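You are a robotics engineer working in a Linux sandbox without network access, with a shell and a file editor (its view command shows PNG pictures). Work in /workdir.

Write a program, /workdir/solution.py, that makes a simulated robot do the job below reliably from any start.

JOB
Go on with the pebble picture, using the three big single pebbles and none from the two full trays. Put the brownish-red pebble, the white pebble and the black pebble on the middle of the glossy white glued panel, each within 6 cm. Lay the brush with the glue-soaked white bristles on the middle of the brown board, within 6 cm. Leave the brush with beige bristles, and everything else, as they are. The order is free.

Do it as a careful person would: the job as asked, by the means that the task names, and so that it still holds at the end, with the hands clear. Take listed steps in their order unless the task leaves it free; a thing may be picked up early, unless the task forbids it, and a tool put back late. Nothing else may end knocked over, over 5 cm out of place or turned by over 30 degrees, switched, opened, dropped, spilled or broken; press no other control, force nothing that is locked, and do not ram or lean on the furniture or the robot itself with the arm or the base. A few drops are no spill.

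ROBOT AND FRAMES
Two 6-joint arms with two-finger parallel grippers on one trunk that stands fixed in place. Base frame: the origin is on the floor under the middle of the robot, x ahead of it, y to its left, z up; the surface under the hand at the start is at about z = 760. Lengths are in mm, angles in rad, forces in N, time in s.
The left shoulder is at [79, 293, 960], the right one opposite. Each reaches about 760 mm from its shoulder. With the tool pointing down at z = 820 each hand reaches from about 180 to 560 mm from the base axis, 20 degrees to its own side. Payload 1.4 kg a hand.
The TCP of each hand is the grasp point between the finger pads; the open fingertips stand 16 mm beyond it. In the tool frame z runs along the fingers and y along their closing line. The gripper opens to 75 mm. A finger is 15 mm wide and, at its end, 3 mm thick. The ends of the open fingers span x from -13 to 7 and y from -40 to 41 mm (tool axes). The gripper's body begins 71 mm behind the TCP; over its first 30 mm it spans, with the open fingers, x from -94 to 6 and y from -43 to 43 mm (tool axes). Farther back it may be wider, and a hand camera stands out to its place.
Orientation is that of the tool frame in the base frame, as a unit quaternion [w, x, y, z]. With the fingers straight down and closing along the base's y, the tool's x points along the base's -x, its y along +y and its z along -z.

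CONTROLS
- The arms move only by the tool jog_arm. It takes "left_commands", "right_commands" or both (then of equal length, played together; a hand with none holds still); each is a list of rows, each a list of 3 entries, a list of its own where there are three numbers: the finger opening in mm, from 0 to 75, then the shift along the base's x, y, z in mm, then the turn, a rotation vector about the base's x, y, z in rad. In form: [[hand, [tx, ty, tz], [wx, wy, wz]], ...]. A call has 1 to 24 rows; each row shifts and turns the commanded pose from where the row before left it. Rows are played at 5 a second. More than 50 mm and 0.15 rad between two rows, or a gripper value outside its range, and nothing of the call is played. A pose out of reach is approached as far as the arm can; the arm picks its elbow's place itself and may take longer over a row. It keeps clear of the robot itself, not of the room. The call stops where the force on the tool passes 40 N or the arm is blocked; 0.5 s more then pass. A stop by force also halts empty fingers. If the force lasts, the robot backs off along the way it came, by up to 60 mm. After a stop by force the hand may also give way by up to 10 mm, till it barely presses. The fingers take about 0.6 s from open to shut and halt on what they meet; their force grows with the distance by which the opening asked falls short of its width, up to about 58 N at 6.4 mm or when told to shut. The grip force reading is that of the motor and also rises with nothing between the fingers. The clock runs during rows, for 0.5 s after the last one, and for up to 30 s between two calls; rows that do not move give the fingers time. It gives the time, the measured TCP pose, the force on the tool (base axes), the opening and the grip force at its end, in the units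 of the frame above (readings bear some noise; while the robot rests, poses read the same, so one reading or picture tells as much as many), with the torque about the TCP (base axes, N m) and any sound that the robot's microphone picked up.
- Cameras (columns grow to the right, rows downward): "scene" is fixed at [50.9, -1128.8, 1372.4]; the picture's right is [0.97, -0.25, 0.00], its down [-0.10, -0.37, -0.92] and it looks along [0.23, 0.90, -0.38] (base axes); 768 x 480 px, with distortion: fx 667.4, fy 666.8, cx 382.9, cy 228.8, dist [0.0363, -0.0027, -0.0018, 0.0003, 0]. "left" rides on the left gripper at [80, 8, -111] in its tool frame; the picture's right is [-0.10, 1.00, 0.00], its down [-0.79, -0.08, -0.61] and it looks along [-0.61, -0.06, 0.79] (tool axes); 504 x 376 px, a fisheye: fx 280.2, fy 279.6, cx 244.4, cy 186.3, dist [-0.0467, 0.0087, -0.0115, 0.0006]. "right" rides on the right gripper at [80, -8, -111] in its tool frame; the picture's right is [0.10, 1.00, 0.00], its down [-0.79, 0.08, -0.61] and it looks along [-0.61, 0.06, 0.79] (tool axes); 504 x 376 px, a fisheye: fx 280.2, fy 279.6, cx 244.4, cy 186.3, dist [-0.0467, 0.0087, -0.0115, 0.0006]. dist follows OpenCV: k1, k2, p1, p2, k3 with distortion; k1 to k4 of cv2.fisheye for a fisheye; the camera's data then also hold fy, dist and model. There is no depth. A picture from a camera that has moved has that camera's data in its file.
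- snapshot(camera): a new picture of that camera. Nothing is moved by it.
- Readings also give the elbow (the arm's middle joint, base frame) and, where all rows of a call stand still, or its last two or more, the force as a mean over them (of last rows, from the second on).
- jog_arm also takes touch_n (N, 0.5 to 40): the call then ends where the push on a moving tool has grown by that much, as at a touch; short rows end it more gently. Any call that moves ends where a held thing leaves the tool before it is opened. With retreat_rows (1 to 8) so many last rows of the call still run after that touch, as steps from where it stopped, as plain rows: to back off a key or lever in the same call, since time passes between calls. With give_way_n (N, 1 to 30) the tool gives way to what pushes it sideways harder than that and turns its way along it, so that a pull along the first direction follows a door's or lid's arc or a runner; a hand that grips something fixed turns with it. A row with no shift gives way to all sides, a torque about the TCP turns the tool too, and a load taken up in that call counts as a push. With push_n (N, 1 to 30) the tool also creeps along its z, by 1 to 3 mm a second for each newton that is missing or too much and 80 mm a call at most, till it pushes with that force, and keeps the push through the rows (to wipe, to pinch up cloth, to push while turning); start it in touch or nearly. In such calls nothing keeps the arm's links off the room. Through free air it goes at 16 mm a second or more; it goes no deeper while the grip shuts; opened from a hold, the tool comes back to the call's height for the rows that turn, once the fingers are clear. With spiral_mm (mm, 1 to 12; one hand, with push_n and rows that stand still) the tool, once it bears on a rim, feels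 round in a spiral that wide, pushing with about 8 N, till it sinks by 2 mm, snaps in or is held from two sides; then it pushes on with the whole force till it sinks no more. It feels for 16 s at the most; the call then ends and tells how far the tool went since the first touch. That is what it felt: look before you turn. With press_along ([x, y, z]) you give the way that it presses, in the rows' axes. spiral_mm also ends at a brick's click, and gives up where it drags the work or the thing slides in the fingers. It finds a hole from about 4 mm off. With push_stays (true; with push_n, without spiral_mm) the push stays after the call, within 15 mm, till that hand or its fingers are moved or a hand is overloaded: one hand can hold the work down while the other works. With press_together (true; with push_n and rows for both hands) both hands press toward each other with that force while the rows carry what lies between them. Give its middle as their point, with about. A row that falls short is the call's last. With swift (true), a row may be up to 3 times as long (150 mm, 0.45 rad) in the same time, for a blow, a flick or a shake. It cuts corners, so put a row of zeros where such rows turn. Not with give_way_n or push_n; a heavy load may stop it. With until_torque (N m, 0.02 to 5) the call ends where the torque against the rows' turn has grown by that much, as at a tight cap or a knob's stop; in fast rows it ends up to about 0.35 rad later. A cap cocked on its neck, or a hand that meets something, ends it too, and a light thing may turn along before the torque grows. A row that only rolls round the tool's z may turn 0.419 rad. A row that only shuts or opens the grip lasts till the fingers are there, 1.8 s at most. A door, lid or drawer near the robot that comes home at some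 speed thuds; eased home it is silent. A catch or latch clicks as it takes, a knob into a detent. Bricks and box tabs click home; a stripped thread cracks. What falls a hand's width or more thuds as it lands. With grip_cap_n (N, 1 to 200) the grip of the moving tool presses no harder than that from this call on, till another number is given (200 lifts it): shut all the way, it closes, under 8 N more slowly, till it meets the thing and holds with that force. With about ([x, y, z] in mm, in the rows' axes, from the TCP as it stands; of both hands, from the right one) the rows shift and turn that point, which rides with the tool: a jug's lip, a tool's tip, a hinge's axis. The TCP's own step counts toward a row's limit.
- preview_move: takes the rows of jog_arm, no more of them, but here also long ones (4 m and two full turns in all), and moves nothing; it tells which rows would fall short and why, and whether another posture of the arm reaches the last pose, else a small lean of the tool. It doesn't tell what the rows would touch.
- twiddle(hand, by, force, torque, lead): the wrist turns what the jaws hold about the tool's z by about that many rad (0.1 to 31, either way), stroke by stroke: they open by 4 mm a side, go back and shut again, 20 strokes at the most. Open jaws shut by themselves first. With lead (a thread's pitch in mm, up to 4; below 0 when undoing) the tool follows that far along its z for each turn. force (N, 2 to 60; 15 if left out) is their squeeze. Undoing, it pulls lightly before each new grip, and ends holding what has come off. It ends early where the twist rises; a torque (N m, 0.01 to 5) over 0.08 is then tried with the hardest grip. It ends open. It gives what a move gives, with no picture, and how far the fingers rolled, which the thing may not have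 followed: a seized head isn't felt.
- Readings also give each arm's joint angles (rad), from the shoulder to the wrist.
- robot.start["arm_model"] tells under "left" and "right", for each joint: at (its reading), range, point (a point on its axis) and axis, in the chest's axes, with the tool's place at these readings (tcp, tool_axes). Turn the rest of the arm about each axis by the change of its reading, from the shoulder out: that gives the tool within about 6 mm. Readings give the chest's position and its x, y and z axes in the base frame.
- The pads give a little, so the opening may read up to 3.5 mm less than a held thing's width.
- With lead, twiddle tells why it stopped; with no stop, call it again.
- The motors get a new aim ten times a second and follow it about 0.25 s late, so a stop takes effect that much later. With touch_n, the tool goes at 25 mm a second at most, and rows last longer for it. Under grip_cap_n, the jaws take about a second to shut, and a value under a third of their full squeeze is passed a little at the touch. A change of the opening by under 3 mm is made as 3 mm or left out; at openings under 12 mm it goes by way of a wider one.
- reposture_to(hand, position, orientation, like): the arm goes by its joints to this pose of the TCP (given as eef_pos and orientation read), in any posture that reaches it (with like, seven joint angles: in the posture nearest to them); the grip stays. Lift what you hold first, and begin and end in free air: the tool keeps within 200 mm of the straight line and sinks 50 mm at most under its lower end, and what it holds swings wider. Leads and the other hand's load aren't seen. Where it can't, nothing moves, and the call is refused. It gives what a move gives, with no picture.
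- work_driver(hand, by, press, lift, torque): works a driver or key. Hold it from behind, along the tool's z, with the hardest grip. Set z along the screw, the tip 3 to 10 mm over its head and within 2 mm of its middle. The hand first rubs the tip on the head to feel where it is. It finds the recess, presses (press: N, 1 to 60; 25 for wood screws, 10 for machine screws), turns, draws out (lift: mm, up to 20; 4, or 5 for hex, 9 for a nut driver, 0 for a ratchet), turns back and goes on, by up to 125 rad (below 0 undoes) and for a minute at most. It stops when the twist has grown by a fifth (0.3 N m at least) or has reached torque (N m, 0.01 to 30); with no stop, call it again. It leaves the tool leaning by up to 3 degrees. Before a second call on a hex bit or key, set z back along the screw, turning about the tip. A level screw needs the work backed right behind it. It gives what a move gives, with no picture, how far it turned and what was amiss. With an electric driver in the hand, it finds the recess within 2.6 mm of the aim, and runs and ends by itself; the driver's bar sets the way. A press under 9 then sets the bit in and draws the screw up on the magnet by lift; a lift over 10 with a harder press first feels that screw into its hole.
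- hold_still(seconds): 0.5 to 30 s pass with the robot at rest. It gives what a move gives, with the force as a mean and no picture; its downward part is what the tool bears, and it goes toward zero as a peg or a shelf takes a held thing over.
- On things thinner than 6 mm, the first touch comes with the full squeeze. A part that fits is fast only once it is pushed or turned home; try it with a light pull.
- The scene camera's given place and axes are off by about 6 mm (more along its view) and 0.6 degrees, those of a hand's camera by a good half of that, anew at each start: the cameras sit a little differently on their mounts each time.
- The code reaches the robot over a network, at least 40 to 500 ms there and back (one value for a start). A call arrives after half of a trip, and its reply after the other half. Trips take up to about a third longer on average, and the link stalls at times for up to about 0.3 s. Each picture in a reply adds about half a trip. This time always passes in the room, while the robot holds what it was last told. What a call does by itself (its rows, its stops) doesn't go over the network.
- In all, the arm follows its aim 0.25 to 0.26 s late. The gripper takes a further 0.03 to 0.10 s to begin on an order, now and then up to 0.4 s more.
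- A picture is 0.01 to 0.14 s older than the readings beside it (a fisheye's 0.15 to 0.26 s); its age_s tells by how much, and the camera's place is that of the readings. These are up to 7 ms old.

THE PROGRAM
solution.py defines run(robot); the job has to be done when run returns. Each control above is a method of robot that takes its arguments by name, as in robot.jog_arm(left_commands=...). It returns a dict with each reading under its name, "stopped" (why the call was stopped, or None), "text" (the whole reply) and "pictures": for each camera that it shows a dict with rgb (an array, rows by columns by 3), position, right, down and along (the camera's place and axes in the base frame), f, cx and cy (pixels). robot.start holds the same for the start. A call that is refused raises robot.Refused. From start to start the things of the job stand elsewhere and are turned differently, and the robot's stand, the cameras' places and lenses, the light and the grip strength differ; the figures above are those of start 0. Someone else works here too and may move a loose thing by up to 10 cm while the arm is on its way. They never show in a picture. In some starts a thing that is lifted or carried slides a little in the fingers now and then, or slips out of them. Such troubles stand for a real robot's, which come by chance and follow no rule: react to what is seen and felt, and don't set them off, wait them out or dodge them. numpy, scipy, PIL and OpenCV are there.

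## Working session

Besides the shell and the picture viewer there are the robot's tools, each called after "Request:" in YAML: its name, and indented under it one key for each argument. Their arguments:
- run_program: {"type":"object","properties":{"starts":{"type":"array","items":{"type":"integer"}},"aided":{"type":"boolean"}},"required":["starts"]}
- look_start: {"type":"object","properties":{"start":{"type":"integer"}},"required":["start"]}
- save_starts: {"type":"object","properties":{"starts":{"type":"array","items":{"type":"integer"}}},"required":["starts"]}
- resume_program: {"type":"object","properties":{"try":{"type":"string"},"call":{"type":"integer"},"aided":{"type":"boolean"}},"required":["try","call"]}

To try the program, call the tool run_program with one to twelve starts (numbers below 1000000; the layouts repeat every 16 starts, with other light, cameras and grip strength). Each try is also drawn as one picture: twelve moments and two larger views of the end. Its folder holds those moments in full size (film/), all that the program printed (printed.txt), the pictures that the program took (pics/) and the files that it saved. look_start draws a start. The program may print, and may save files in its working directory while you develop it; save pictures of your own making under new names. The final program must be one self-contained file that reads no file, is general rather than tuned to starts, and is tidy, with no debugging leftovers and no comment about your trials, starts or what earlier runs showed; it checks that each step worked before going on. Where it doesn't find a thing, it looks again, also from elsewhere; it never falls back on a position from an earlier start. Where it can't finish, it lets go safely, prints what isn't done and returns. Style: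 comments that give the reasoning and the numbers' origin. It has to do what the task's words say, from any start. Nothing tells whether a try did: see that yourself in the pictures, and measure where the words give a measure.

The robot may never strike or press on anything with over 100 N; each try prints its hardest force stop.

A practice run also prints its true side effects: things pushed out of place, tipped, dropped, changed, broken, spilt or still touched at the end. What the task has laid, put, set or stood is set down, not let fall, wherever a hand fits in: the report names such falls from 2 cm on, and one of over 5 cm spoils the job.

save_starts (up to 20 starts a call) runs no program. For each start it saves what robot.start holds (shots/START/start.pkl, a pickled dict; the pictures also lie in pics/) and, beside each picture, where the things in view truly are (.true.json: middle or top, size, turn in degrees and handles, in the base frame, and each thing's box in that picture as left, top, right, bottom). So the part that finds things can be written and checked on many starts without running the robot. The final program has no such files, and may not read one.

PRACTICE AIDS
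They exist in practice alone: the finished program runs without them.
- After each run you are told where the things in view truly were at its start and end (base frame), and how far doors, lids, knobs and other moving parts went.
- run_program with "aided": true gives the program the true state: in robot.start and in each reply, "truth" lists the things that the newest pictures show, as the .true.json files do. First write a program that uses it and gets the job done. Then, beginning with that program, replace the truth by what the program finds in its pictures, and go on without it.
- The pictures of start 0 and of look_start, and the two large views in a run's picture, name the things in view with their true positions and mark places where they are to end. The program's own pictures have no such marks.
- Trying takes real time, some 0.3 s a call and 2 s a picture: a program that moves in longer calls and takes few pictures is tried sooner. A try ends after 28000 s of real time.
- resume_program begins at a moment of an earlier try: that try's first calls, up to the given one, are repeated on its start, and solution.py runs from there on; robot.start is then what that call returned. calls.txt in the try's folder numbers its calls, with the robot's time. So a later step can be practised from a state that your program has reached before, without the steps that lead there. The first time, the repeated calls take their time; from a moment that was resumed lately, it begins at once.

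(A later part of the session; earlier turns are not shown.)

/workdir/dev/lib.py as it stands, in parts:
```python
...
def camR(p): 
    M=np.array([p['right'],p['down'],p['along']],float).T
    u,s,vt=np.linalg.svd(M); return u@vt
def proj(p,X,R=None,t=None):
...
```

```bash
cd /workdir/dev; cat > truepose.py <<'E'
from lib import *
import sys
from scipy.ndimage import map_coordinates
def things(s):
    seen={}
    for c in ('scene','left','right'):
        for t in json.load(open(f'../shots/{s%16}/pics/000_{c}.true.json'))['things']:
            if 'centre' in t: seen[(t['name'],tuple(t['centre']))]=t
    return list(seen.values())
def samples(T):
    # boundary points with inward normal on outlines that border the blue table
    out=[]; polys=[]
    for t in T:
        if t['name']=='paper sheet': polys.append((np.array(t['own_corners'])[:,:2],760.5,760.5))
        elif t['name'] in('painted board','bare panel','glued panel'):
            R=Rot.from_euler('z',t['yaw'],degrees=True).as_matrix()[:2,:2]; h=np.array(t['size'][:2])/2
            if t['name']=='glued panel': h=h-[2,1.5]
            polys.append((np.array(t['centre'][:2])+np.array([[1,1],[-1,1],[-1,-1],[1,-1]])*h@R.T,760,768))
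        elif 'pebble' in t['name'] and t['foot_top_z'][0]<762:
            R=Rot.from_euler('z',t['yaw'],degrees=True).as_matrix()[:2,:2]; h=np.array(t['size'][:2])/2
            a=np.linspace(0,6.283,24,endpoint=False); polys.append((np.array(t['centre'][:2])+np.c_[np.cos(a),np.sin(a)]*h@R.T,t['centre'][2],t['centre'][2]))
    return polys
def model(T):
    M=np.zeros((600,900),np.float32)
    for P,z0,z1 in samples(T):
        cv2.fillPoly(M,[np.round((np.c_[P[:,1]+350,P[:,0]-150])*16).astype(np.int32)],1,cv2.LINE_8,4)
    V=np.zeros_like(M); V[25:560,:]=1
    pap=[t for t in T if t['name']=='paper sheet'][0]['centre']
    V[:,:int(pap[1]-200+350)]=0; V[:,int(pap[1]+540+350):]=0
    for t in T:
        if 'brush' in t['name']:
            d=np.array([np.cos(np.radians(t['yaw'])),np.sin(np.radians(t['yaw']))])*90; c=np.array(t['centre'][:2])
            cv2.line(V,tuple(int(v) for v in(c+d)[::-1]+[350,-150]),tuple(int(v) for v in(c-d)[::-1]+[350,-150]),0,60)
    return M,V
def fingers(hand):
    m=np.ones((376,504),np.uint8)
    cv2.fillPoly(m,[np.array([(60,376),(55,250),(165,135),(190,135),(195,265),(300,265),(300,135),(335,135),(440,250),(440,376)])],0)
    yy,xx=np.mgrid[:376,:504]; m[np.hypot(xx-244,yy-186)>265]=0
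    return m
def fit(e,T):
    p=e['pic']; im=cv2.GaussianBlur(p['rgb'].astype(np.float32),(0,0),.7)+4
    w=np.log(im[...,0]/(im[...,1]+im[...,2])*2); 
    M,V=model(T); fm=fingers(e['hand'])
    R0=camR(p); t0=p['position']; tcp=e['p']
    gx,gy=np.meshgrid(np.arange(150,750,2.),np.arange(-350,550,2.),indexing='ij'); G=np.stack([gx,gy,gx*0+765],-1)
    def pose(x):
        E=Rot.from_rotvec(x[:3]).as_matrix(); return E@R0,tcp+E@(t0-tcp)+x[3:]
    def view(x,img):
        uv=proj(p,G,*pose(x)).astype(np.float32); return cv2.remap(img,uv[...,0],uv[...,1],cv2.INTER_LINEAR)
    x=np.zeros(6); M2=M[::2,::2]; V2=V[::2,::2]
    for sg in(10,5,2.5,1.2,1):
        v=cv2.erode((view(x,fm)>0).astype(np.uint8),np.ones((5,5)))*V2
        W=view(x,w); tb=np.median(W[(v>0)&(M2==0)])
        O=np.clip((w-tb-.05)/.12,0,1).astype(np.float32)
        def res(y): return np.r_[cv2.GaussianBlur((view(y,O)-M2)*v,(0,0),sg)[::max(1,int(sg)),::max(1,int(sg))].ravel(),y[3:]/40]
        for it in range(6):
            r=res(x); J=np.stack([(res(x+np.eye(6)[i]*h)-res(x-np.eye(6)[i]*h))/2/h for i,h in enumerate([.002]*3+[.7]*3)],1)
            x=x-np.linalg.lstsq(J,r,rcond=None)[0]
    return x,np.sqrt((r**2).sum()/v.sum())
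if __name__=='__main__':
    np.set_printoptions(precision=1,suppress=True,linewidth=150,formatter={'float':'{:5.1f}'.format})
    for s in(1,3,7):
        L=pickle.load(open(f'../runs/003_start{s}/log.pkl','rb')); T=things(s)
        for e in L:
            e['x'],e['rms']=fit(e,T); x=e['x']
            print(s,e['hand'][0],e['p'].round().astype(int),'base',np.degrees(x[:3]),'tool',np.degrees(e['R'].T@x[:3]),'tcp',x[3:],'%.2f'%e['rms'])
        pickle.dump(L,open(f'cal{s}.pkl','wb'))
E
time python3 truepose.py
```

```text
1 r [ 261 -198  990] base [ -0.5   2.9   1.6] tool [  0.6   2.9  -1.6] tcp [  1.6  -2.8   2.0] 0.09
1 r [261 -49 991] base [ -2.6   1.4   0.9] tool [  2.6   1.4  -0.9] tcp [ -2.6  -3.1   3.0] 0.04
1 r [ 377 -149  972] base [ -1.1   1.6   1.5] tool [  1.1   1.6  -1.5] tcp [ -4.4  -4.0   3.0] 0.15
1 r [ 383 -146  863] base [ -1.8  -0.8   1.6] tool [  1.8  -0.8  -1.6] tcp [ -6.9  -3.9   1.1] 0.22
1 r [ 264 -152  898] base [  0.3   2.0   1.6] tool [  0.2   2.0  -1.6] tcp [  3.0  -8.1   3.0] 0.15
1 r [299 -32 850] base [ -2.3   2.4   0.8] tool [  2.3   2.4  -0.8] tcp [  0.8  -7.4   3.3] 0.05
1 r [300 -31 851] base [ -2.1   2.3   2.5] tool [ -1.4   2.8  -2.5] tcp [  9.6 -14.3  -1.6] 0.03
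1 r [298 -98 849] base [ -2.4   2.5   1.9] tool [  3.4   0.0  -1.9] tcp [ -3.9  -1.1   1.8] 0.07
1 r [ 330 -247  831] base [  2.4   4.0   2.3] tool [ -2.4   4.0  -2.3] tcp [  4.4  -2.2 -10.8] 0.29
1 r [ 452 -100  865] base [ -2.9  -4.2   1.5] tool [  2.9  -4.2  -1.5] tcp [-12.1  -3.2   2.3] 0.22
1 r [518 -99 854] base [ -1.9   0.9   0.9] tool [  1.0   1.6  -1.4] tcp [ -6.6  -3.8  -6.1] 0.17
1 r [ 499 -101  854] base [ -2.0   1.2   1.5] tool [ -1.7   1.2  -1.8] tcp [  4.4  -7.8  -2.2] 0.05
1 r [ 262 -198  989] base [ -0.5   3.0   1.7] tool [  0.4   3.0  -1.7] tcp [  3.0  -3.6   1.8] 0.08
1 l [258 202 991] base [ -3.0  -4.0   0.9] tool [  3.0  -4.0  -0.9] tcp [  4.2  -9.6   7.1] 0.07
1 l [259  54 992] base [ -4.8  -3.1   0.8] tool [  4.7  -3.1  -0.8] tcp [ -7.6 -11.3   8.4] 0.06
1 l [376 154 971] base [ -2.8  -3.8   0.9] tool [  2.8  -3.8  -0.9] tcp [  0.7  -9.6   5.2] 0.06
1 l [384 149 865] base [ -2.8  -3.9   0.9] tool [  2.8  -3.9  -0.9] tcp [ -1.1  -8.8   5.6] 0.08
1 l [262 152 898] base [ -3.5  -7.0   1.0] tool [  3.6  -7.0   0.0] tcp [ -3.8  -8.9  -6.0] 0.06
1 l [301  31 851] base [ -4.5  -3.6   0.3] tool [  4.5  -3.6  -0.2] tcp [ -8.8  -9.3   6.8] 0.11
1 l [301  32 849] base [ -4.9  -4.3   1.5] tool [ -2.2  -6.1  -1.5] tcp [-10.3 -13.5  -3.9] 0.10
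1 l [299 100 848] base [ -2.4  -5.9   1.1] tool [  5.8  -2.5  -1.1] tcp [ -4.2 -15.9   4.9] 0.05
1 l [332 250 834] base [ -0.9  -6.5   1.3] tool [  0.9  -6.5  -1.3] tcp [ -2.2 -10.3   5.2] 0.11
1 l [450 100 864] base [ -2.6  -3.6   1.1] tool [  2.6  -3.6  -1.2] tcp [ -2.7  -7.7   4.3] 0.13
1 l [518  98 854] base [ -5.1 -10.2  -2.9] tool [  1.7 -11.3   2.4] tcp [ -7.8  -6.6  -9.0] 0.35
1 l [501 103 855] base [ -6.7  -4.2   0.5] tool [ -5.6  -5.3  -1.8] tcp [ -8.1   3.2   7.4] 0.16
1 l [262 202 987] base [ -2.9  -4.0   0.5] tool [  2.8  -4.1  -0.6] tcp [  4.2 -10.2   7.4] 0.07
3 r [ 261 -197  987] base [  0.3  -0.8  -1.9] tool [ -0.3  -0.8   1.9] tcp [  1.8   5.1  -5.9] 0.16
3 r [261 -53 991] base [ -1.2  -0.3  -2.4] tool [  1.3  -0.3   2.4] tcp [ -1.5   4.9   8.5] 0.06
3 r [ 379 -152  973] base [  0.5  -2.1  -1.8] tool [ -0.5  -2.1   1.8] tcp [ -5.3   2.5  -5.8] 0.19
3 r [ 384 -149  865] base [  0.7  -2.3  -1.7] tool [ -0.7  -2.3   1.7] tcp [  1.2   3.9  -8.8] 0.22
3 r [ 263 -150  896] base [  0.2  -2.2  -2.0] tool [ -0.8  -2.2   1.9] tcp [  3.8  -0.8  -8.1] 0.20
3 r [298 -31 851] base [ -1.1   0.8  -2.5] tool [  1.0   0.8   2.5] tcp [  1.3   1.2   9.5] 0.14
3 r [302 -30 850] base [ -0.0  -0.8  -1.8] tool [  0.8  -0.3   1.8] tcp [  0.3  -1.8  -1.2] 0.03
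3 r [ 299 -100  848] base [ -1.5  -0.3  -1.6] tool [  0.8  -1.3   1.6] tcp [  1.9   2.0   4.7] 0.06
3 r [ 328 -250  832] base [-13.2 -16.0  10.0] tool [ 13.2 -16.0 -10.1] tcp [ 12.4  12.5  52.1] 0.33
3 r [ 447 -100  863] base [  0.3  -4.6  -2.0] tool [ -0.2  -4.6   2.0] tcp [ -5.6   1.2  -6.9] 0.21
3 r [517 -99 853] base [ -0.0  -0.9  -1.7] tool [  1.0  -0.8   1.4] tcp [ -8.7   4.0   3.4] 0.17
3 r [ 499 -101  854] base [  0.9   0.2  -2.2] tool [  0.2  -0.3   2.3] tcp [ -3.5  -1.9   3.0] 0.04
3 r [ 262 -198  988] base [  0.3  -0.8  -1.9] tool [ -0.3  -0.8   1.9] tcp [  1.6   5.6  -6.0] 0.16
3 l [261 201 990] base [  2.2  -3.1  -3.9] tool [ -2.2  -3.0   3.9] tcp [  8.1  -4.3   0.7] 0.05
3 l [260  50 990] base [  0.1  -4.2  -4.1] tool [ -0.1  -4.1   4.2] tcp [  3.0  -0.1   2.4] 0.11
3 l [380 148 971] base [  2.2  -3.8  -4.1] tool [ -2.1  -3.8   4.1] tcp [  2.4  -3.7  -2.4] 0.11
3 l [383 149 865] base [  2.0  -2.9  -4.3] tool [ -2.0  -2.9   4.3] tcp [  6.8  -1.7  -0.5] 0.12
3 l [265 152 897] base [  0.4  -2.8  -4.9] tool [ -1.8  -2.8   4.6] tcp [ 10.8   0.7  -3.0] 0.04
3 l [302  32 852] base [  5.2  16.4  -2.3] tool [ -5.2  16.4   2.2] tcp [ 41.4 -14.5  24.5] 0.32
3 l [303  30 851] base [ -0.2  -5.1  -3.7] tool [ -4.6  -2.1   3.8] tcp [  8.2 -10.7  -1.8] 0.06
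3 l [299  99 847] base [  0.6  -3.7  -5.3] tool [  2.2  -3.1   5.3] tcp [  2.6  -2.3   0.2] 0.04
3 l [335 251 834] base [  2.7  -2.9  -4.1] tool [ -2.7  -2.9   4.1] tcp [  8.0  -3.2  -0.7] 0.08
3 l [450 102 862] base [  3.2  -4.4  -3.0] tool [ -3.2  -4.4   3.1] tcp [  1.0  -5.5  -1.2] 0.18
3 l [519 100 852] base [  3.7  -6.8  -2.0] tool [ -4.8  -4.8   4.1] tcp [ -6.3  -6.4   2.9] 0.37
3 l [500 102 852] base [  1.9  -5.9  -3.0] tool [ -5.2   2.2   4.0] tcp [ -0.8  -9.2   6.1] 0.05
3 l [264 199 987] base [  2.3  -3.1  -4.2] tool [ -2.3  -3.1   4.2] tcp [  7.9  -4.9   0.8] 0.05
7 r [ 262 -196  991] base [  1.3   5.7   8.2] tool [ -1.3   5.8  -8.2] tcp [105.4 -28.8  53.9] 0.32
7 r [259 -47 990] base [  2.4  -4.1  -2.9] tool [ -2.4  -4.1   2.8] tcp [-14.0  18.2  13.9] 0.07
7 r [ 377 -149  972] base [ -0.7  13.5  10.0] tool [  0.7  13.5 -10.0] tcp [114.3 -11.9  68.6] 0.33
7 r [ 379 -148  866] base [  2.3  10.2  11.4] tool [ -2.4  10.2 -11.3] tcp [ 69.8 -11.2  28.6] 0.36
7 r [ 262 -152  898] base [  2.3  -5.8  -2.1] tool [ -2.8  -5.7   1.3] tcp [ -1.2   3.3  -5.0] 0.22
7 r [297 -30 850] base [  2.7  -2.5  -3.0] tool [ -2.7  -2.5   3.0] tcp [-12.4  10.1  17.7] 0.14
7 r [300 -30 852] base [  3.6  -4.0  -1.9] tool [  2.4  -4.8   1.9] tcp [-11.7  11.1   2.3] 0.05
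7 r [ 300 -100  849] base [ -1.1  -4.6  -1.6] tool [ -2.5  -4.0   1.6] tcp [ -8.0  16.9  20.5] 0.07
7 r [ 330 -247  831] base [ -0.4  -3.8   5.1] tool [  0.4  -3.8  -5.1] tcp [ 26.0 -13.6  23.9] 0.29
7 r [452 -98 867] base [ -2.9   5.0   9.9] tool [  2.7   5.1  -9.9] tcp [ 40.1   0.9  49.3] 0.36
7 r [518 -99 856] base [  2.3  -4.5  -2.8] tool [  0.7  -5.0   2.8] tcp [-12.7   9.4  15.3] 0.24
7 r [ 500 -101  854] base [  3.3  -4.4  -2.6] tool [  5.2  -1.5   2.9] tcp [-10.4   6.5  13.0] 0.06
7 r [ 263 -199  990] base [  1.2   5.7   8.4] tool [ -1.4   5.7  -8.4] tcp [105.4 -29.0  53.7] 0.33
7 l [255 198 988] base [ -1.5  -1.6   0.8] tool [  1.5  -1.6  -0.8] tcp [  4.5   3.1  11.8] 0.06
7 l [257  50 991] base [ -2.7  -2.8   0.9] tool [  2.7  -2.8  -0.8] tcp [ -9.0  -0.8   9.8] 0.09
7 l [377 148 972] base [ -1.2  -3.3   1.2] tool [  1.3  -3.3  -1.2] tcp [ -3.7  -1.2   3.7] 0.12
7 l [380 148 865] base [ -1.0  -2.6   1.0] tool [  1.0  -2.6  -1.0] tcp [ -1.2  -3.3   5.4] 0.13
7 l [262 151 898] base [ -0.8  -3.4   0.7] tool [  0.9  -3.4  -0.5] tcp [  1.6  -2.7  -0.0] 0.05
7 l [298  34 850] base [ -1.9  -2.7   1.5] tool [  1.9  -2.7  -1.5] tcp [ -7.7  -5.4   7.9] 0.18
7 l [301  29 851] base [ -1.5  -3.5   1.7] tool [ -2.7  -2.7  -1.7] tcp [ -6.6  -7.8   0.8] 0.04
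7 l [299 100 848] base [ -0.2  -3.7   1.4] tool [  2.8  -2.4  -1.4] tcp [ -3.8  -8.3   6.7] 0.07
7 l [331 250 832] base [ -0.5  -1.9   0.8] tool [  0.5  -1.9  -0.8] tcp [  4.1   1.4   6.2] 0.09
7 l [448 100 863] base [ -0.1  -3.8   1.7] tool [  0.0  -3.8  -1.7] tcp [ -4.2  -5.4   1.5] 0.19
7 l [518  99 853] base [ -2.2   1.1  -0.9] tool [  2.6   0.2  -0.1] tcp [  5.8  -1.0   7.5] 0.40
7 l [499 102 853] base [ -1.2  -4.4   2.0] tool [ -4.7   0.3  -1.7] tcp [ -9.9  -3.0   6.7] 0.12
7 l [262 199 989] base [ -1.3  -1.7   0.7] tool [  1.3  -1.7  -0.7] tcp [  4.6   2.0  11.2] 0.06
real	6m9.054s
user	8m26.506s
sys	0m38.094s
```

```bash
cd /workdir/dev; cat > fing.py <<'E'
from lib import *
def toolcam(p,pos,R):
    return R.T@camR(p),R.T@(np.array(p['position'])-pos)
ims=[]
acc={'left':[],'right':[]}
for s in range(16):
    d=pickle.load(open(f'../shots/{s}/start.pkl','rb'))
    for h in acc: acc[h].append(d['pictures'][h]['rgb'])
for h in acc:
    q=d[h+'_orientation']; R=Rot.from_quat(q[1:]+q[:1]).as_matrix(); p=d['pictures'][h]
    Rc,tc=toolcam(p,np.array(d[h+'_eef_pos']),R); print(h,Rc.round(3),tc.round(1))
    im=np.median(acc[h],0).astype(np.uint8); im=((im/255.)**.6*255).astype(np.uint8)
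    im=cv2.resize(im,None,fx=2,fy=2,interpolation=cv2.INTER_CUBIC)
    for sg in(-1,1):
        for X,col in(((7,37.5,16),(255,0,0)),((7,40.5,16),(255,0,0)),((-3,37.5,16),(0,255,0)),((0,37.5,0),(255,255,0)),((6,37.5,-55),(0,255,255)),((6,62,-55),(0,255,255)),((-20,37.5,-8),(255,0,255)),((-50,37.5,-38),(255,0,255)),((-94,37.5,-52),(255,0,255)),((6,43,-71),(0,0,255))):
            uv=proj(p,np.array(X)*[1,sg,1],Rc,tc); cv2.circle(im,tuple(((uv+.5)*2).astype(int)),3,col,-1)
    ims.append(im)
cv2.imwrite('/tmp/a.png',np.hstack(ims)[:,:,::-1])
E
python3 fing.py
```

```text
left [[-0.098 -0.785 -0.611]
 [ 0.995 -0.077 -0.061]
 [ 0.    -0.614  0.789]] [  80.1    7.7 -110.4]
right [[ 0.096 -0.787 -0.609]
 [ 0.995  0.077  0.058]
 [ 0.001 -0.612  0.791]] [  80.9   -8.1 -111.1]
```

View /tmp/a.png

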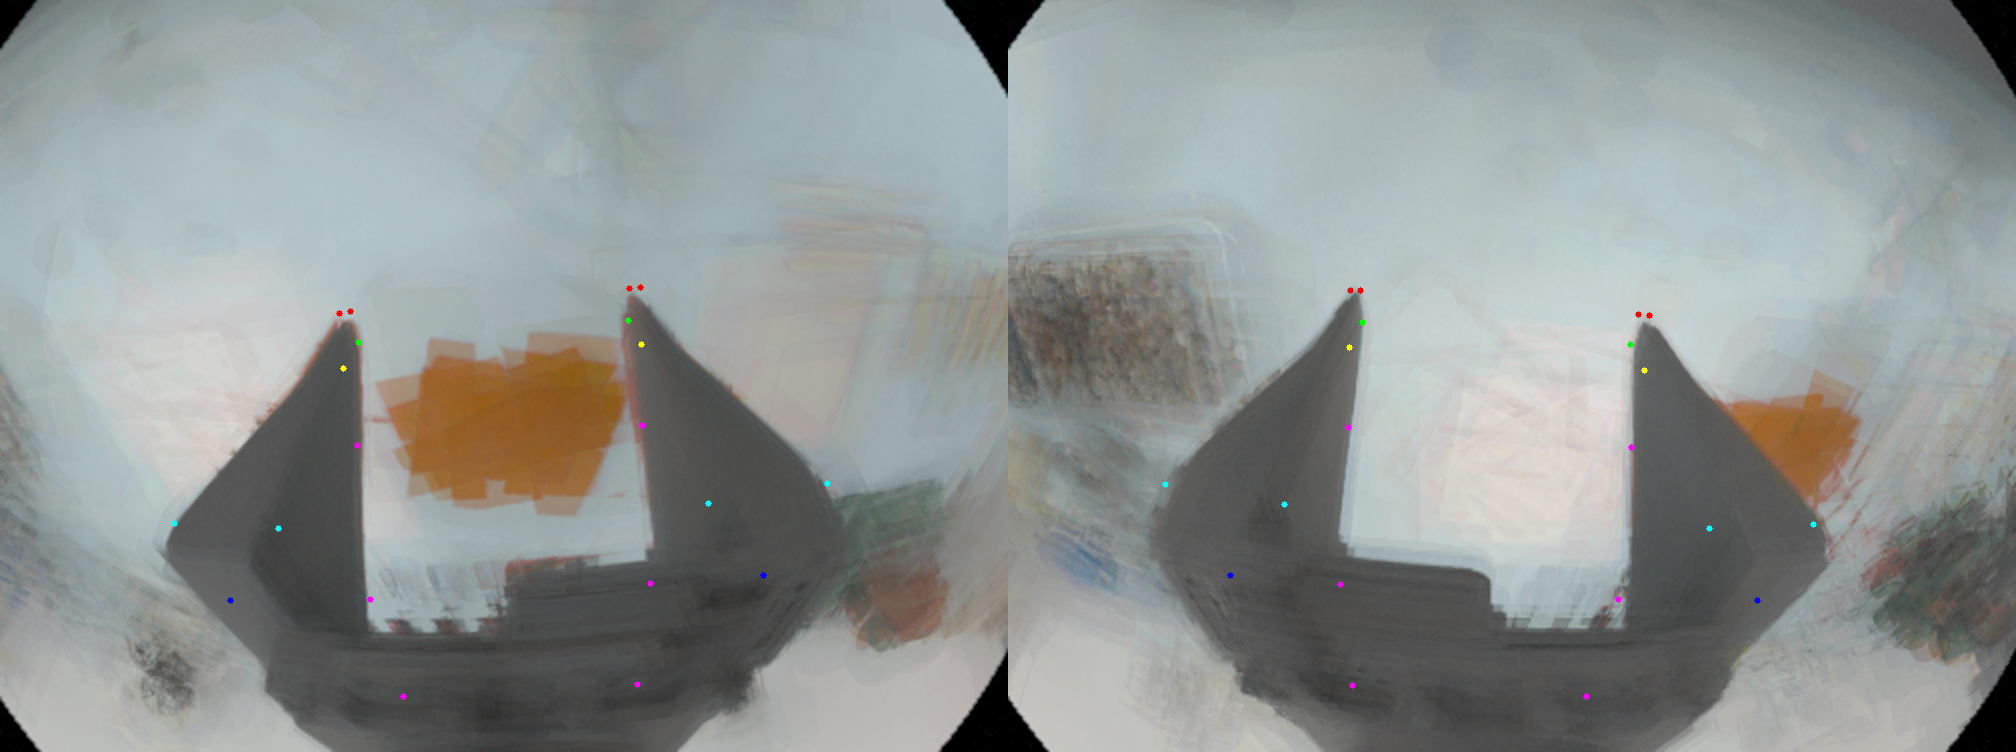

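```bash
cd /workdir/dev; cat > ba.py <<'E'
from lib import *
from truepose import things
import time
J=[0,1,3,4,5,6]
def fk(model,q):
    R=np.eye(3); t=np.zeros(3); ax=[];pt=[]
    for i in J:
        a=np.array(model['axis'][i]); a=a/np.linalg.norm(a); c=np.array(model['point'][i])+[0,0,960]
        ax.append(R@a); pt.append(R@c+t)
        Q=Rot.from_rotvec(a*(q[i]-model['at'][i])).as_matrix(); t=t+R@(c-Q@c); R=R@Q
    return np.array(ax),np.array(pt)
def rays(p,uv):
    a=(uv[...,0]-p['cx'])/p['f']; b=(uv[...,1]-p['cy'])/p['fy']; d=np.hypot(a,b)+1e-9; th=d.copy(); k=p['dist']
    for _ in range(8): t2=th*th; th=d/(1+t2*(k[0]+t2*(k[1]+t2*(k[2]+t2*k[3]))))
    return np.stack([a/d*np.sin(th),b/d*np.sin(th),np.cos(th)],-1)
def handmask(e,op):
    p=e['pic']; m=np.zeros((376,504),np.uint8); h=op/2
    for s in(-1,1):
        P=np.array([(6,h,16),(6,h+3,16),(6,h+25,-52),(6,h+25,-66),(-94,h,-55),(-3,h,16),(-10,h+25,-66)])*[1,s,1]
        cv2.fillConvexPoly(m,cv2.convexHull(proj(p,e['p']+P@e['R'].T).astype(np.int32)),1)
    m[272:,70:435]=1
    yy,xx=np.mgrid[:376,:504]; m[np.hypot(xx-p['cx'],yy-p['cy'])>272]=1
    return 1-cv2.dilate(m,np.ones((15,15),np.uint8))
SIG=np.array([1e-4,.03,.04,.05,.04,.04, 2.5,2.5,2.5,.005,.005,.005, 4,.01,.01,.01])
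def pose(e,x):
    dq=x[:6].copy(); 
    # sag: lever arm of the tool about joints 2..4
    for i in(1,2,3): dq[i]+=x[12+i]*(np.cross(e['p']-e['R'][:,2]*120-e['pt'][i],[0,0,-1])@e['ax'][i])/300
    R=np.eye(3); t=np.zeros(3)
    for a,c,d in zip(e['ax'],e['pt'],dq):
        Q=Rot.from_rotvec(a*d).as_matrix(); t=t+R@(c-Q@c); R=R@Q
    Rc=camR(e['pic'])
    return R@Rc@Rot.from_rotvec(x[9:12]).as_matrix(), R@(e['pic']['position']+e['R']@x[6:9])+t+[0,0,x[12]], R, t
gx,gy=np.meshgrid(np.arange(160,760,1.5),np.arange(-500,600,1.5),indexing='ij'); G=np.stack([gx,gy,gx*0+764],-1)
def ortho(e,x):
    R,t=pose(e,x)[:2]; uv=proj(e['pic'],G,R,t).astype(np.float32)
    im=cv2.remap(e['pic']['rgb'],uv[...,0],uv[...,1],cv2.INTER_LINEAR)
    v=cv2.remap(e['mask'],uv[...,0],uv[...,1],cv2.INTER_NEAREST)
    v&=(np.hypot(gx-t[0],gy-t[1])<1.5*(t[2]-764)).astype(np.uint8)
    return cv2.GaussianBlur(np.log(im.astype(np.float32)+20),(0,0),1),v,uv
def match(A,B,rad,h=10):
    a,va,ua=A; b,vb,ub=B; out=[]
    ok=cv2.erode(va,np.ones((2*h+1,)*2))&cv2.erode(vb,np.ones((2*h+5,)*2)); m=h+rad+1
    ok[:m]=0;ok[-m:]=0;ok[:,:m]=0;ok[:,-m:]=0
    if not ok.any(): return out
    C=cv2.goodFeaturesToTrack(a[...,0]+a[...,2]*.3,60,.003,10,mask=ok,blockSize=9)
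    if C is None: return out
    for c,r in C[:,0].astype(int):
        T=a[r-h:r+h+1,c-h:c+h+1]
        if T.std((0,1)).max()<.035: continue
        S=cv2.matchTemplate(b[r-h-rad:r+h+rad+1,c-h-rad:c+h+rad+1],T,cv2.TM_CCOEFF_NORMED)
        _,s,_,(j,i)=cv2.minMaxLoc(S)
        if s<.85 or not(0<i<2*rad and 0<j<2*rad): continue
        S2=S.copy(); S2[max(0,i-3):i+4,max(0,j-3):j+4]=-1
        if S2.max()>s-.04: continue
        f=lambda l,m,r_: .5*(l-r_)/(l-2*m+r_-1e-9)
        rr=r+i-rad+f(*S[i-1:i+2,j]); cc=c+j-rad+f(*S[i,j-1:j+2])
        if not vb[int(rr),int(cc)]: continue
        out.append(np.r_[ua[r,c],[cv2.getRectSubPix(np.ascontiguousarray(ub[...,k]),(1,1),(float(cc),float(rr)))[0,0] for k in(0,1)]])
    return out
def solve(L,M,x,sig):
    def hit(P,d):
        R,t=P[:2]; d=d@R.T; return t[:2]+d[:,:2]*((764-t[2])/d[:,2:]),d[:,:2]/d[:,2:]
    def raw(x):
        P=[pose(e,x) for e in L]; r=[]
        for i,j,da,db in M:
            a,sa=hit(P[i],da); b,sb=hit(P[j],db); g=sa-sb; n=np.linalg.norm(g,axis=1,keepdims=True)+1e-9; g=g/n; d=a-b
            r.append(np.c_[(d*g).sum(1)/np.sqrt(1+(4*n[:,0])**2),d[:,0]*g[:,1]-d[:,1]*g[:,0]])
        return np.concatenate(r)
    for sc in(8,4,2,1.5,1.5,1.5):
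        r=raw(x); w=np.repeat(1/np.sqrt(1+(r**2).sum(1)/sc**2),2)/1.5
        Jm=np.stack([(raw(x+np.eye(len(x))[k]*sig[k]*1e-3)-r).ravel()*1e3 for k in range(len(x))],1)
        x=x-sig*np.linalg.lstsq(np.r_[Jm*w[:,None],np.eye(len(x))],np.r_[r.ravel()*w,x/sig],rcond=None)[0]
    return x,raw(x)
def calib(L,sig=SIG):
    x=np.zeros(len(sig))
    for rad in(24,8,5):
        O=[ortho(e,x) for e in L]; M=[]
        for i in range(len(L)):
            for j in range(i):
                m=np.array(match(O[i],O[j],rad))
                if len(m): M.append((i,j,rays(L[i]['pic'],m[:,:2]),rays(L[j]['pic'],m[:,2:])))
        x,r=solve(L,M,x,sig)
    return x,r,M
def load(s,h,run='003'):
    d=pickle.load(open(f'../shots/{s}/start.pkl','rb'))
    L=[e for e in pickle.load(open(f'../runs/{run}_start{s}/log.pkl','rb')) if e['hand']==h]
    for e in L: e['ax'],e['pt']=fk(d['arm_model'][h],e['q']); e['mask']=handmask(e,75)
    return L
if __name__=='__main__':
    np.set_printoptions(precision=1,suppress=True,linewidth=170)
    for s in(1,3,7):
        for h in('right','left'):
            L=load(s,h); t=time.time()
            x,r,M=calib(L)
            print(s,h,len(r),'med',np.median(abs(r),0).round(2),'dq',np.degrees(x[:6]),'mount',x[6:9],np.degrees(x[9:12]),'z',x[12].round(1),'sag',np.degrees(x[13:]),'%.0fs'%(time.time()-t))
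            print('   tcp err',[(pose(e,x)[2]@e['p']+pose(e,x)[3]-e['p']+[0,0,x[12]]).round().astype(int).tolist() for e in L[3:12]])
            pickle.dump(x,open(f'x{s}{h}.pkl','wb'))
E
export OMP_NUM_THREADS=1; time python3 ba.py
```

```text
1 right 423 med [0.6 0.6] dq [-0.  -0.6  1.3  2.  -0.8 -2.1] mount [ 4.6 -3.7 -5.3] [-0.2  0.2  0.2] z -7.4 sag [ 0.6 -0.2  0.2] 6s
   tcp err [[-14, -5, -10], [-13, -5, -5], [-12, -10, -10], [-10, -10, -10], [-15, -7, -10], [-16, -2, -8], [-13, -5, -11], [-13, -5, -16], [-12, -5, -16]]
1 left 681 med [0.7 0.9] dq [ 0.  -0.2  0.3 -4.8 -1.   1.1] mount [ 5.3 -0.3 -6.6] [-0.5 -0.2 -0.1] z 0.2 sag [ 0.5 -0.8  1.3] 8s
   tcp err [[19, -12, -3], [17, -13, -8], [14, -18, -2], [11, -19, -4], [17, -15, 1], [21, -7, -3], [18, -12, -4], [18, -12, 3], [16, -13, 2]]
3 right 603 med [0.5 0.7] dq [-0.  -0.5  0.6  0.3 -0.8  1.5] mount [ 0.9  0.9 -6.4] [-0.4 -0.2 -0.1] z -5.3 sag [0.5 0.  0.8] 7s
   tcp err [[-5, 2, -7], [-4, 2, -6], [-5, 0, -7], [-6, -2, -8], [-5, 0, -7], [-5, 3, -7], [-4, 2, -9], [-6, 1, -11], [-7, -1, -11]]
3 left 535 med [0.7 0.7] dq [-0.  -0.6  0.2 -1.2  2.6 -3.7] mount [ 0.4  2.  -5.7] [-0.4  0.1  0.1] z -5.8 sag [ 0.6 -0.6  1.1] 8s
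   tcp err [[9, 7, -7], [9, 7, -9], [10, 4, -7], [13, 1, -5], [8, 5, -7], [8, 9, -6], [9, 7, -8], [10, 7, -5], [11, 3, -2]]
7 right 657 med [0.5 0.7] dq [ 0.  -0.8  0.3 -4.1 -0.1  2.6] mount [ 3.9 -2.5 -6. ] [-0.7  0.2  0.3] z -5.0 sag [ 0.4 -0.7  0.7] 7s
   tcp err [[17, 10, -5], [15, 10, -10], [13, 15, -4], [10, 16, -5], [17, 12, -2], [19, 6, -5], [17, 10, -5], [16, 10, 2], [13, 9, 2]]
7 left 522 med [0.6 0.8] dq [-0.   0.4 -0.8 -2.2  0.5  1.8] mount [ 2.2  1.6 -6.8] [-0.2 -0.1 -0.2] z -0.8 sag [ 0.4 -0.1  1. ] 7s
   tcp err [[13, -5, -5], [12, -6, -6], [11, -9, -4], [8, -10, -5], [13, -7, -3], [14, -2, -3], [12, -5, -7], [11, -5, -3], [9, -4, -2]]
real	0m43.766s
user	0m42.138s
sys	0m2.472s
```

```bash
cd /workdir/dev; cat > ba2.py <<'E'
from ba import *
import ba
def anchors(L,x,T):
    out=[]
    for n,e in enumerate(L):
        R,t=pose(e,x)[:2]
        for th in T:
            if 'pebble' not in th['name'] or th['foot_top_z'][0]>762: continue
            c=np.array(th['centre']); a,b=np.meshgrid(np.arange(-45,46.),np.arange(-45,46.),indexing='ij')
            Gp=np.stack([a+c[0],b+c[1],a*0+c[2]],-1); uv=proj(e['pic'],Gp,R,t).astype(np.float32)
            v=cv2.remap(e['mask'],uv[...,0],uv[...,1],cv2.INTER_NEAREST)
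            if v.mean()<.7 or np.hypot(*(c-t)[:2])>1.2*(t[2]-c[2]): continue
            im=np.log(cv2.remap(e['pic']['rgb'],uv[...,0],uv[...,1],cv2.INTER_LINEAR).astype(np.float32)+8); d=cv2.GaussianBlur(im-np.median(im[v>0],0),(0,0),.7)
            w=d[...,0]-d[...,2]; lum=d.mean(2)
            m={31*24:w>.45,30*23:w>.17,31*22:lum<-.7}[int(th['size'][0]*th['size'][1])]
            k,lab,st,ce=cv2.connectedComponentsWithStats((m&(v>0)).astype(np.uint8))
            for i in range(1,k):
                if 400<st[i,4]<900 and v[cv2.dilate((lab==i).astype(np.uint8),np.ones((5,5)))>0].all() and st[i,0]>0 and st[i,1]>0 and st[i,0]+st[i,2]<91 and st[i,1]+st[i,3]<91:
                    X=np.array([ce[i,1]-45+c[0],ce[i,0]-45+c[1],c[2]]); out.append((n,rays(e['pic'],proj(e['pic'],X,R,t)),c))
    return out
def free(L,M,A,x0):
    P0=[pose(e,x0) for e in L]
    def poses(y): return [(Rot.from_rotvec(v[:3]).as_matrix()@P[0],P[1]+v[3:]) for P,v in zip(P0,y.reshape(-1,6))]
    def hit(P,d,z=764):
        R,t=P[:2]; d=d@R.T; return t[:2]+d[:,:2]*((z-t[2])/d[:,2:]),d[:,:2]/d[:,2:]
    def raw(y):
        P=poses(y); r=[]
        for i,j,da,db in M:
            a,sa=hit(P[i],da); b,sb=hit(P[j],db); g=sa-sb; n=np.linalg.norm(g,axis=1,keepdims=True)+1e-9; g=g/n; d=a-b
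            r.append(np.c_[(d*g).sum(1)/np.sqrt(1+(4*n[:,0])**2),d[:,0]*g[:,1]-d[:,1]*g[:,0]].ravel())
        for n,d,c in A: r.append((hit(P[n],d[None],c[2])[0][0]-c[:2])*3)
        Y=y.reshape(-1,6); return np.r_[np.concatenate(r),((Y-Y.mean(0))/([.02]*3+[10]*3)).ravel()]
    o=least_squares(raw,np.zeros(6*len(L)),loss='soft_l1',x_scale=([.01]*3+[3]*3)*len(L),max_nfev=25)
    return poses(o.x),o.fun
if __name__=='__main__':
    np.set_printoptions(precision=1,suppress=True,linewidth=170,formatter={'float':'{:5.1f}'.format})
    out={}
    for s in(1,3,7):
        for h in('right','left'):
            L=load(s,h); x,r,M=calib(L); A=anchors(L,x,things(s)); P,f=free(L,M,A,x)
            print(s,h,len(A),np.median(abs(f)).round(2))
            for n,(e,(R,t)) in enumerate(zip(L,P)):
                E=R@camR(e['pic']).T; w=Rot.from_matrix(E).as_rotvec(); te=t-E@(e['pic']['position']-e['p'])-e['p']
                az=np.arctan2(e['ax'][1][0]*-1,e['ax'][1][1]); Z=Rot.from_rotvec([0,0,az]).as_matrix()
                if s!=3: print('  ',e['p'].round().astype(int),'rot az',np.degrees(Z.T@w),'tcp az',Z.T@te,'base',te,sum(a[0]==n for a in A))
                e['true']=(R,t)
            out[s,h]=(L,M,A)
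    pickle.dump(out,open('free.pkl','wb'))
E
export OMP_NUM_THREADS=1; time python3 ba2.py
```

```text
1 right 21 0.32
   [ 261 -198  990] rot az [  0.7   2.9   1.8] tcp az [ -2.4  -4.9   2.7] base [ -0.3  -5.4   2.7] 2
   [261 -49 991] rot az [  0.7   2.7   1.8] tcp az [ -5.1  -9.8  -0.7] base [  3.5 -10.4  -0.7] 3
   [ 377 -149  972] rot az [  0.9   3.1   2.0] tcp az [ -0.2  -7.3   0.8] base [  2.6  -6.8   0.8] 2
   [ 383 -146  863] rot az [  1.1   2.9   2.1] tcp az [ -3.0  -7.7  -0.2] base [  0.2  -8.2  -0.2] 2
   [ 264 -152  898] rot az [  1.2   2.2   1.4] tcp az [ -1.4  -8.6   3.8] base [  2.6  -8.4   3.8] 1
   [299 -32 850] rot az [  0.4   2.4   1.8] tcp az [ -8.4  -9.7  -0.6] base [  0.5 -12.9  -0.6] 1
   [300 -31 851] rot az [  1.2   2.2   2.1] tcp az [ -5.3 -17.8  -3.0] base [ 10.3 -15.4  -3.0] 2
   [298 -98 849] rot az [  0.5   2.3   2.0] tcp az [ -6.9  -2.7  -0.7] base [ -4.3  -6.0  -0.7] 2
   [ 330 -247  831] rot az [  1.1   2.3   1.6] tcp az [ -4.0  -5.1  -0.1] base [ -3.0  -5.7  -0.1] 2
   [ 452 -100  865] rot az [  0.8   3.4   1.8] tcp az [ -2.6  -9.0  -1.7] base [  1.4  -9.3  -1.7] 1
   [518 -99 854] rot az [  0.1   3.4   2.2] tcp az [ -4.2  -8.4  -8.0] base [ -0.4  -9.4  -8.0] 0
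   [ 499 -101  854] rot az [  0.2   3.7   1.8] tcp az [  4.4 -12.8  -7.9] base [ 10.3  -8.8  -7.9] 1
   [ 262 -198  989] rot az [  0.7   3.1   1.9] tcp az [ -1.2  -5.5   3.3] base [  1.0  -5.6   3.3] 2
1 left 18 0.41
   [258 202 991] rot az [ -0.8  -5.7   1.3] tcp az [  0.7 -10.1   5.4] base [ -3.1  -9.7   5.4] 3
   [259  54 992] rot az [ -0.6  -5.2   1.4] tcp az [  6.8 -17.9   4.7] base [ -7.9 -17.4   4.7] 3
   [376 154 971] rot az [ -0.7  -5.4   1.1] tcp az [  0.7 -11.2   3.6] base [ -3.6 -10.7   3.6] 2
   [384 149 865] rot az [ -0.6  -5.3   1.2] tcp az [  0.1 -10.7   3.8] base [ -3.9 -10.0   3.8] 1
   [262 152 898] rot az [ -0.2  -6.2   1.6] tcp az [  1.6 -10.9  -1.7] base [ -3.5 -10.5  -1.7] 1
   [301  31 851] rot az [ -0.2  -5.0   1.4] tcp az [  4.4 -16.7   4.4] base [ -8.3 -15.2   4.4] 2
   [301  32 849] rot az [ -1.2  -5.2   1.1] tcp az [  2.5 -14.0   1.2] base [ -9.2 -10.9   1.2] 1
   [299 100 848] rot az [ -0.9  -4.7   1.1] tcp az [  4.6 -13.5   7.9] base [ -3.3 -13.9   7.9] 2
   [332 250 834] rot az [ -0.9  -5.6   0.9] tcp az [ -2.1  -5.2   4.5] base [ -2.9  -4.8   4.5] 0
   [450 100 864] rot az [ -0.5  -5.1   1.5] tcp az [ -0.4  -9.5   2.4] base [ -4.3  -8.5   2.4] 0
   [518  98 854] rot az [ -1.1  -5.5   0.5] tcp az [ -3.9  -9.6   6.2] base [ -7.4  -7.2   6.2] 0
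   [501 103 855] rot az [ -2.2  -4.6   0.2] tcp az [ -2.3  -3.3   7.0] base [ -3.7  -1.7   7.0] 0
   [262 202 987] rot az [ -0.7  -5.7   1.0] tcp az [  0.9 -10.8   5.4] base [ -3.2 -10.4   5.4] 3
3 right 19 0.35
3 left 21 0.4
7 right 14 0.33
   [ 262 -196  991] rot az [  0.9  -5.0  -1.9] tcp az [  3.7   5.5  -0.9] base [  1.3   6.5  -0.9] 2
   [259 -47 990] rot az [  1.1  -5.0  -2.0] tcp az [  4.1   9.3   2.8] base [ -3.9   9.4   2.8] 2
   [ 377 -149  972] rot az [  1.2  -4.3  -1.8] tcp az [  3.5   5.9  -1.5] base [  0.9   6.7  -1.5] 0
   [ 379 -148  866] rot az [  1.1  -4.5  -1.9] tcp az [  2.1   8.0  -0.2] base [ -1.2   8.2  -0.2] 0
   [ 262 -152  898] rot az [  0.0  -5.6  -2.0] tcp az [  2.5   5.3  -6.2] base [ -0.1   5.8  -6.2] 2
   [297 -30 850] rot az [  0.5  -4.5  -2.2] tcp az [  3.0  12.5   3.5] base [ -6.5  11.2   3.5] 3
   [300 -30 852] rot az [  0.9  -5.3  -2.5] tcp az [  2.4  14.3   0.6] base [ -9.5  10.9   0.6] 2
   [ 300 -100  849] rot az [  0.3  -4.2  -1.9] tcp az [  3.4  11.0   5.8] base [ -3.0  11.1   5.8] 1
   [ 330 -247  831] rot az [  1.2  -6.1  -2.1] tcp az [ -0.4   5.4  -1.3] base [ -1.3   5.3  -1.3] 0
   [452 -98 867] rot az [  1.4  -4.9  -1.9] tcp az [ -1.3   6.9  -1.1] base [ -4.1   5.7  -1.1] 0
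   [518 -99 856] rot az [  3.1  -4.2  -1.0] tcp az [ -2.0   9.2   3.5] base [ -5.5   7.7   3.5] 0
   [ 500 -101  854] rot az [  2.7  -3.9  -1.5] tcp az [ -0.8   9.6   2.7] base [ -5.5   7.9   2.7] 0
   [ 263 -199  990] rot az [  1.0  -5.0  -1.8] tcp az [  3.5   4.9  -1.0] base [  1.4   5.9  -1.0] 2
7 left 15 0.37
   [255 198 988] rot az [  0.3  -2.8   1.5] tcp az [ -0.2  -2.7   7.5] base [ -1.2  -2.4   7.5] 2
   [257  50 991] rot az [  0.5  -2.2   1.7] tcp az [  4.8  -9.8   6.2] base [ -3.7 -10.3   6.2] 2
   [377 148 972] rot az [  0.5  -2.3   1.5] tcp az [  0.7  -5.2   5.2] base [ -1.3  -5.1   5.2] 0
   [380 148 865] rot az [  0.3  -2.6   1.4] tcp az [ -0.4  -4.8   4.4] base [ -2.2  -4.3   4.4] 0
   [262 151 898] rot az [  1.2  -3.0   1.4] tcp az [  2.2  -4.4   1.8] base [ -0.0  -4.9   1.8] 3
   [298  34 850] rot az [  0.7  -2.3   1.7] tcp az [  2.0  -9.5   2.9] base [ -5.0  -8.3   2.9] 3
   [301  29 851] rot az [  0.4  -1.7   1.5] tcp az [  2.6  -8.3   5.2] base [ -4.8  -7.3   5.2] 1
   [299 100 848] rot az [  0.7  -2.6   1.3] tcp az [  2.2  -7.5   5.3] base [ -2.1  -7.6   5.3] 2
   [331 250 832] rot az [  0.5  -2.9   1.6] tcp az [ -1.0  -0.1   4.8] base [ -1.0   0.0   4.8] 0
   [448 100 863] rot az [  0.0  -2.8   1.4] tcp az [ -1.3  -2.0   1.6] base [ -2.1  -1.2   1.6] 0
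   [518  99 853] rot az [ -0.5  -3.2   1.3] tcp az [ -3.2  -5.1   3.6] base [ -5.0  -3.4   3.6] 0
   [499 102 853] rot az [ -1.4  -2.5   1.5] tcp az [ -3.0  -1.6   6.0] base [ -3.4   0.1   6.0] 0
   [262 199 989] rot az [  0.4  -2.7   1.3] tcp az [  0.4  -3.0   7.8] base [ -0.8  -2.9   7.8] 2
real	1m0.483s
user	0m58.953s
sys	0m2.260s
```

```bash
cd /workdir/dev; cat > ba3.py <<'E'
from ba import *
np.set_printoptions(precision=1,suppress=True,linewidth=190,formatter={'float':'{:5.1f}'.format})
D=pickle.load(open('free.pkl','rb'))
def tips(e):
    p=e['pic']; g=cv2.GaussianBlur(p['rgb'].astype(np.float32).mean(2),(0,0),.6); out=[]
    for s in(-1,1):
        u,v=proj(p,e['p']+e['R']@[5.5,39*s,16]).round().astype(int); W=g[v-16:v+25,u-20:u+21]
        lo=np.percentile(W,10); hi=np.percentile(W,75); m=W<(lo+hi)/2
        k,lab=cv2.connectedComponents(m.astype(np.uint8)); i=np.bincount(lab[-1][lab[-1]>0]).argmax(); r,c=np.nonzero(lab==i)
        out.append((c[r<=r.min()+2].mean()+u-20-proj(p,e['p']+e['R']@[5.5,39*s,16])[0],r.min()+v-16-proj(p,e['p']+e['R']@[5.5,39*s,16])[1]))
    return np.array(out).ravel()
for (s,h),(L,M,A) in D.items():
    sig=np.array([.03,.03,.04,.05,.04,.04, 3,3,3,.006,.006,.006, 20,.01,.01,.01,20,20])
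    def P(e,x):
        R,t,E,te=pose(e,x); return R,t+[x[16],x[17],0],E@e['p']+te+[x[16],x[17],x[12]]-e['p']
    def hit(P,d,z=764):
        R,t=P[:2]; d=d@R.T; return t[:2]+d[:,:2]*((z-t[2])/d[:,2:]),d[:,:2]/d[:,2:]
    def raw(x):
        Q=[P(e,x) for e in L]; r=[]
        for i,j,da,db in M:
            a,sa=hit(Q[i],da); b,sb=hit(Q[j],db); g=sa-sb; n=np.linalg.norm(g,axis=1,keepdims=True)+1e-9; g=g/n; d=a-b
            r.append(np.c_[(d*g).sum(1)/np.sqrt(1+(4*n[:,0])**2),d[:,0]*g[:,1]-d[:,1]*g[:,0]].ravel()/2)
        for n,d,c in A: r.append((hit(Q[n],d[None],c[2])[0][0]-c[:2])*1.5)
        return np.r_[np.concatenate(r),x/sig]
    o=least_squares(raw,np.zeros(18),loss='cauchy',x_scale=sig); x=o.x
    an=o.fun[-18-2*len(A):-18]/1.5
    print(s,h,'anchor rms %.2f'%an.std(),'dq',np.degrees(x[:6]),'mount',x[6:9],np.degrees(x[9:12]),'base',x[[16,17,12]],'sag',np.degrees(x[13:16]))
    print('    tips',np.median([tips(e) for e in L],0),'sd',np.std([tips(e) for e in L],0))
    print('    tcp',[P(e,x)[2].round().astype(int).tolist() for e in L[:12]])
E
python3 ba3.py
```

```text
1 right anchor rms 0.91 dq [ -0.2  -0.7   1.5   2.2  -1.0  -2.1] mount [  5.1  -4.2  -7.8] [ -0.3   0.2   0.1] base [ 17.3   1.4 -10.3] sag [  0.5  -0.7  -0.0]
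    tips [  4.4   7.8   5.2   6.8] sd [  0.6   0.8   5.5   6.4]
    tcp [[4, -3, -10], [7, -8, -11], [5, -4, -11], [3, -4, -11], [5, -4, -7], [6, -9, -11], [8, -9, -11], [3, -6, -11], [2, -1, -10], [5, -5, -12], [5, -5, -17], [6, -4, -17]]
1 left anchor rms 0.96 dq [ -0.1  -0.2   0.4  -4.0  -0.9   1.1] mount [  6.3   0.4  -6.1] [ -0.7  -0.3  -0.2] base [-18.2   4.2  -2.9] sag [  0.4  -1.8   3.0]
    tips [  3.6   0.9   1.7   0.8] sd [  4.0   6.3   5.0   6.3]
    tcp [[1, -7, -2], [-4, -13, -1], [1, -7, -3], [2, -7, -3], [0, -8, -9], [-3, -13, -3], [-6, -15, -4], [0, -10, 0], [3, -2, -4], [1, -7, -4], [0, -7, 4], [-2, -7, 3]]
3 right anchor rms 0.90 dq [ -0.1  -0.5   0.8   0.6  -0.9   1.4] mount [  1.3   0.6  -9.1] [ -0.5  -0.2  -0.1] base [  6.7  -1.1  -8.3] sag [  0.4  -0.7   0.9]
    tips [ -0.4  -2.9  -1.0  -3.0] sd [  0.2   0.5   4.1   3.4]
    tcp [[3, 1, -8], [3, -1, -8], [3, 1, -9], [2, 0, -9], [3, 0, -8], [3, -1, -9], [2, -3, -9], [3, -1, -8], [2, 1, -8], [3, 0, -9], [2, 0, -11], [1, -2, -12]]
3 left anchor rms 0.67 dq [  0.1  -0.4   0.5  -0.6   2.7  -3.7] mount [  0.8   2.5  -6.5] [ -0.4   0.0   0.0] base [ -5.4 -12.0  -7.0] sag [  0.4  -1.6   2.7]
    tips [ -2.4  -2.0  -1.2  -3.2] sd [  0.7   0.5   5.4   4.8]
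    tcp [[4, -5, -5], [5, -9, -6], [4, -5, -6], [4, -5, -6], [4, -6, -10], [5, -9, -7], [8, -12, -5], [3, -8, -6], [3, -3, -6], [4, -6, -7], [5, -6, -3], [6, -10, 0]]
7 right anchor rms 0.85 dq [  0.5  -0.8   0.6  -3.8  -0.3   2.5] mount [  4.4  -2.5 -11.1] [ -0.8   0.1   0.4] base [-15.5  -4.0 -11.8] sag [  0.3  -1.5   0.7]
    tips [  0.2  -0.9  -0.7  -1.3] sd [  4.7   1.8   0.6   0.5]
    tcp [[0, 7, -10], [-6, 13, -8], [0, 8, -10], [1, 9, -10], [-2, 8, -15], [-4, 14, -9], [-8, 14, -10], [0, 10, -8], [3, 4, -11], [0, 10, -9], [-1, 10, -2], [-3, 10, -2]]
7 left anchor rms 0.60 dq [  0.5   0.9  -0.9  -2.0   0.5   1.8] mount [  2.2   1.8  -8.4] [ -0.1  -0.1  -0.3] base [-10.9   2.1  -1.1] sag [  0.2  -0.4   1.6]Traceback (most recent call last):
  File "/workdir/dev/ba3.py", line 28, in <module>
    print('    tips',np.median([tips(e) for e in L],0),'sd',np.std([tips(e) for e in L],0))
                                ~~~~^^^
  File "/workdir/dev/ba3.py", line 9, in tips
    k,lab=cv2.connectedComponents(m.astype(np.uint8)); i=np.bincount(lab[-1][lab[-1]>0]).argmax(); r,c=np.nonzero(lab==i)
                                                         ~~~~~~~~~~~~~~~~~~~~~~~~~~~~~~~~~~~~~~^^
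ValueError: attempt to get argmax of an empty sequence
```

```bash
cd /workdir/dev; cat > v1.py <<'E'
from ba import *
ims=[]
for s,ns in((7,(1,2,10,11)),(3,(1,2,10,11))):
    L=load(s,'right'); x=pickle.load(open(f'x{s}right.pkl','rb')); row=[]
    for n in ns:
        e=L[n]; R,t=pose(e,x)[:2]; a,b=np.meshgrid(np.arange(300,760.),np.arange(-260,180.),indexing='ij')
        uv=proj(e['pic'],np.stack([a,b,a*0+768],-1),R,t).astype(np.float32)
        im=cv2.remap(e['pic']['rgb'],uv[...,0],uv[...,1],cv2.INTER_LINEAR); v=cv2.remap(e['mask'],uv[...,0],uv[...,1],cv2.INTER_NEAREST)
        im[v==0]=im[v==0]//2+np.uint8([60,0,0]); row.append(im)
    ims.append(np.hstack(row))
cv2.imwrite('/tmp/a.png',np.vstack(ims)[:,:,::-1])
E
python3 v1.py
```

```text
(no output)
```

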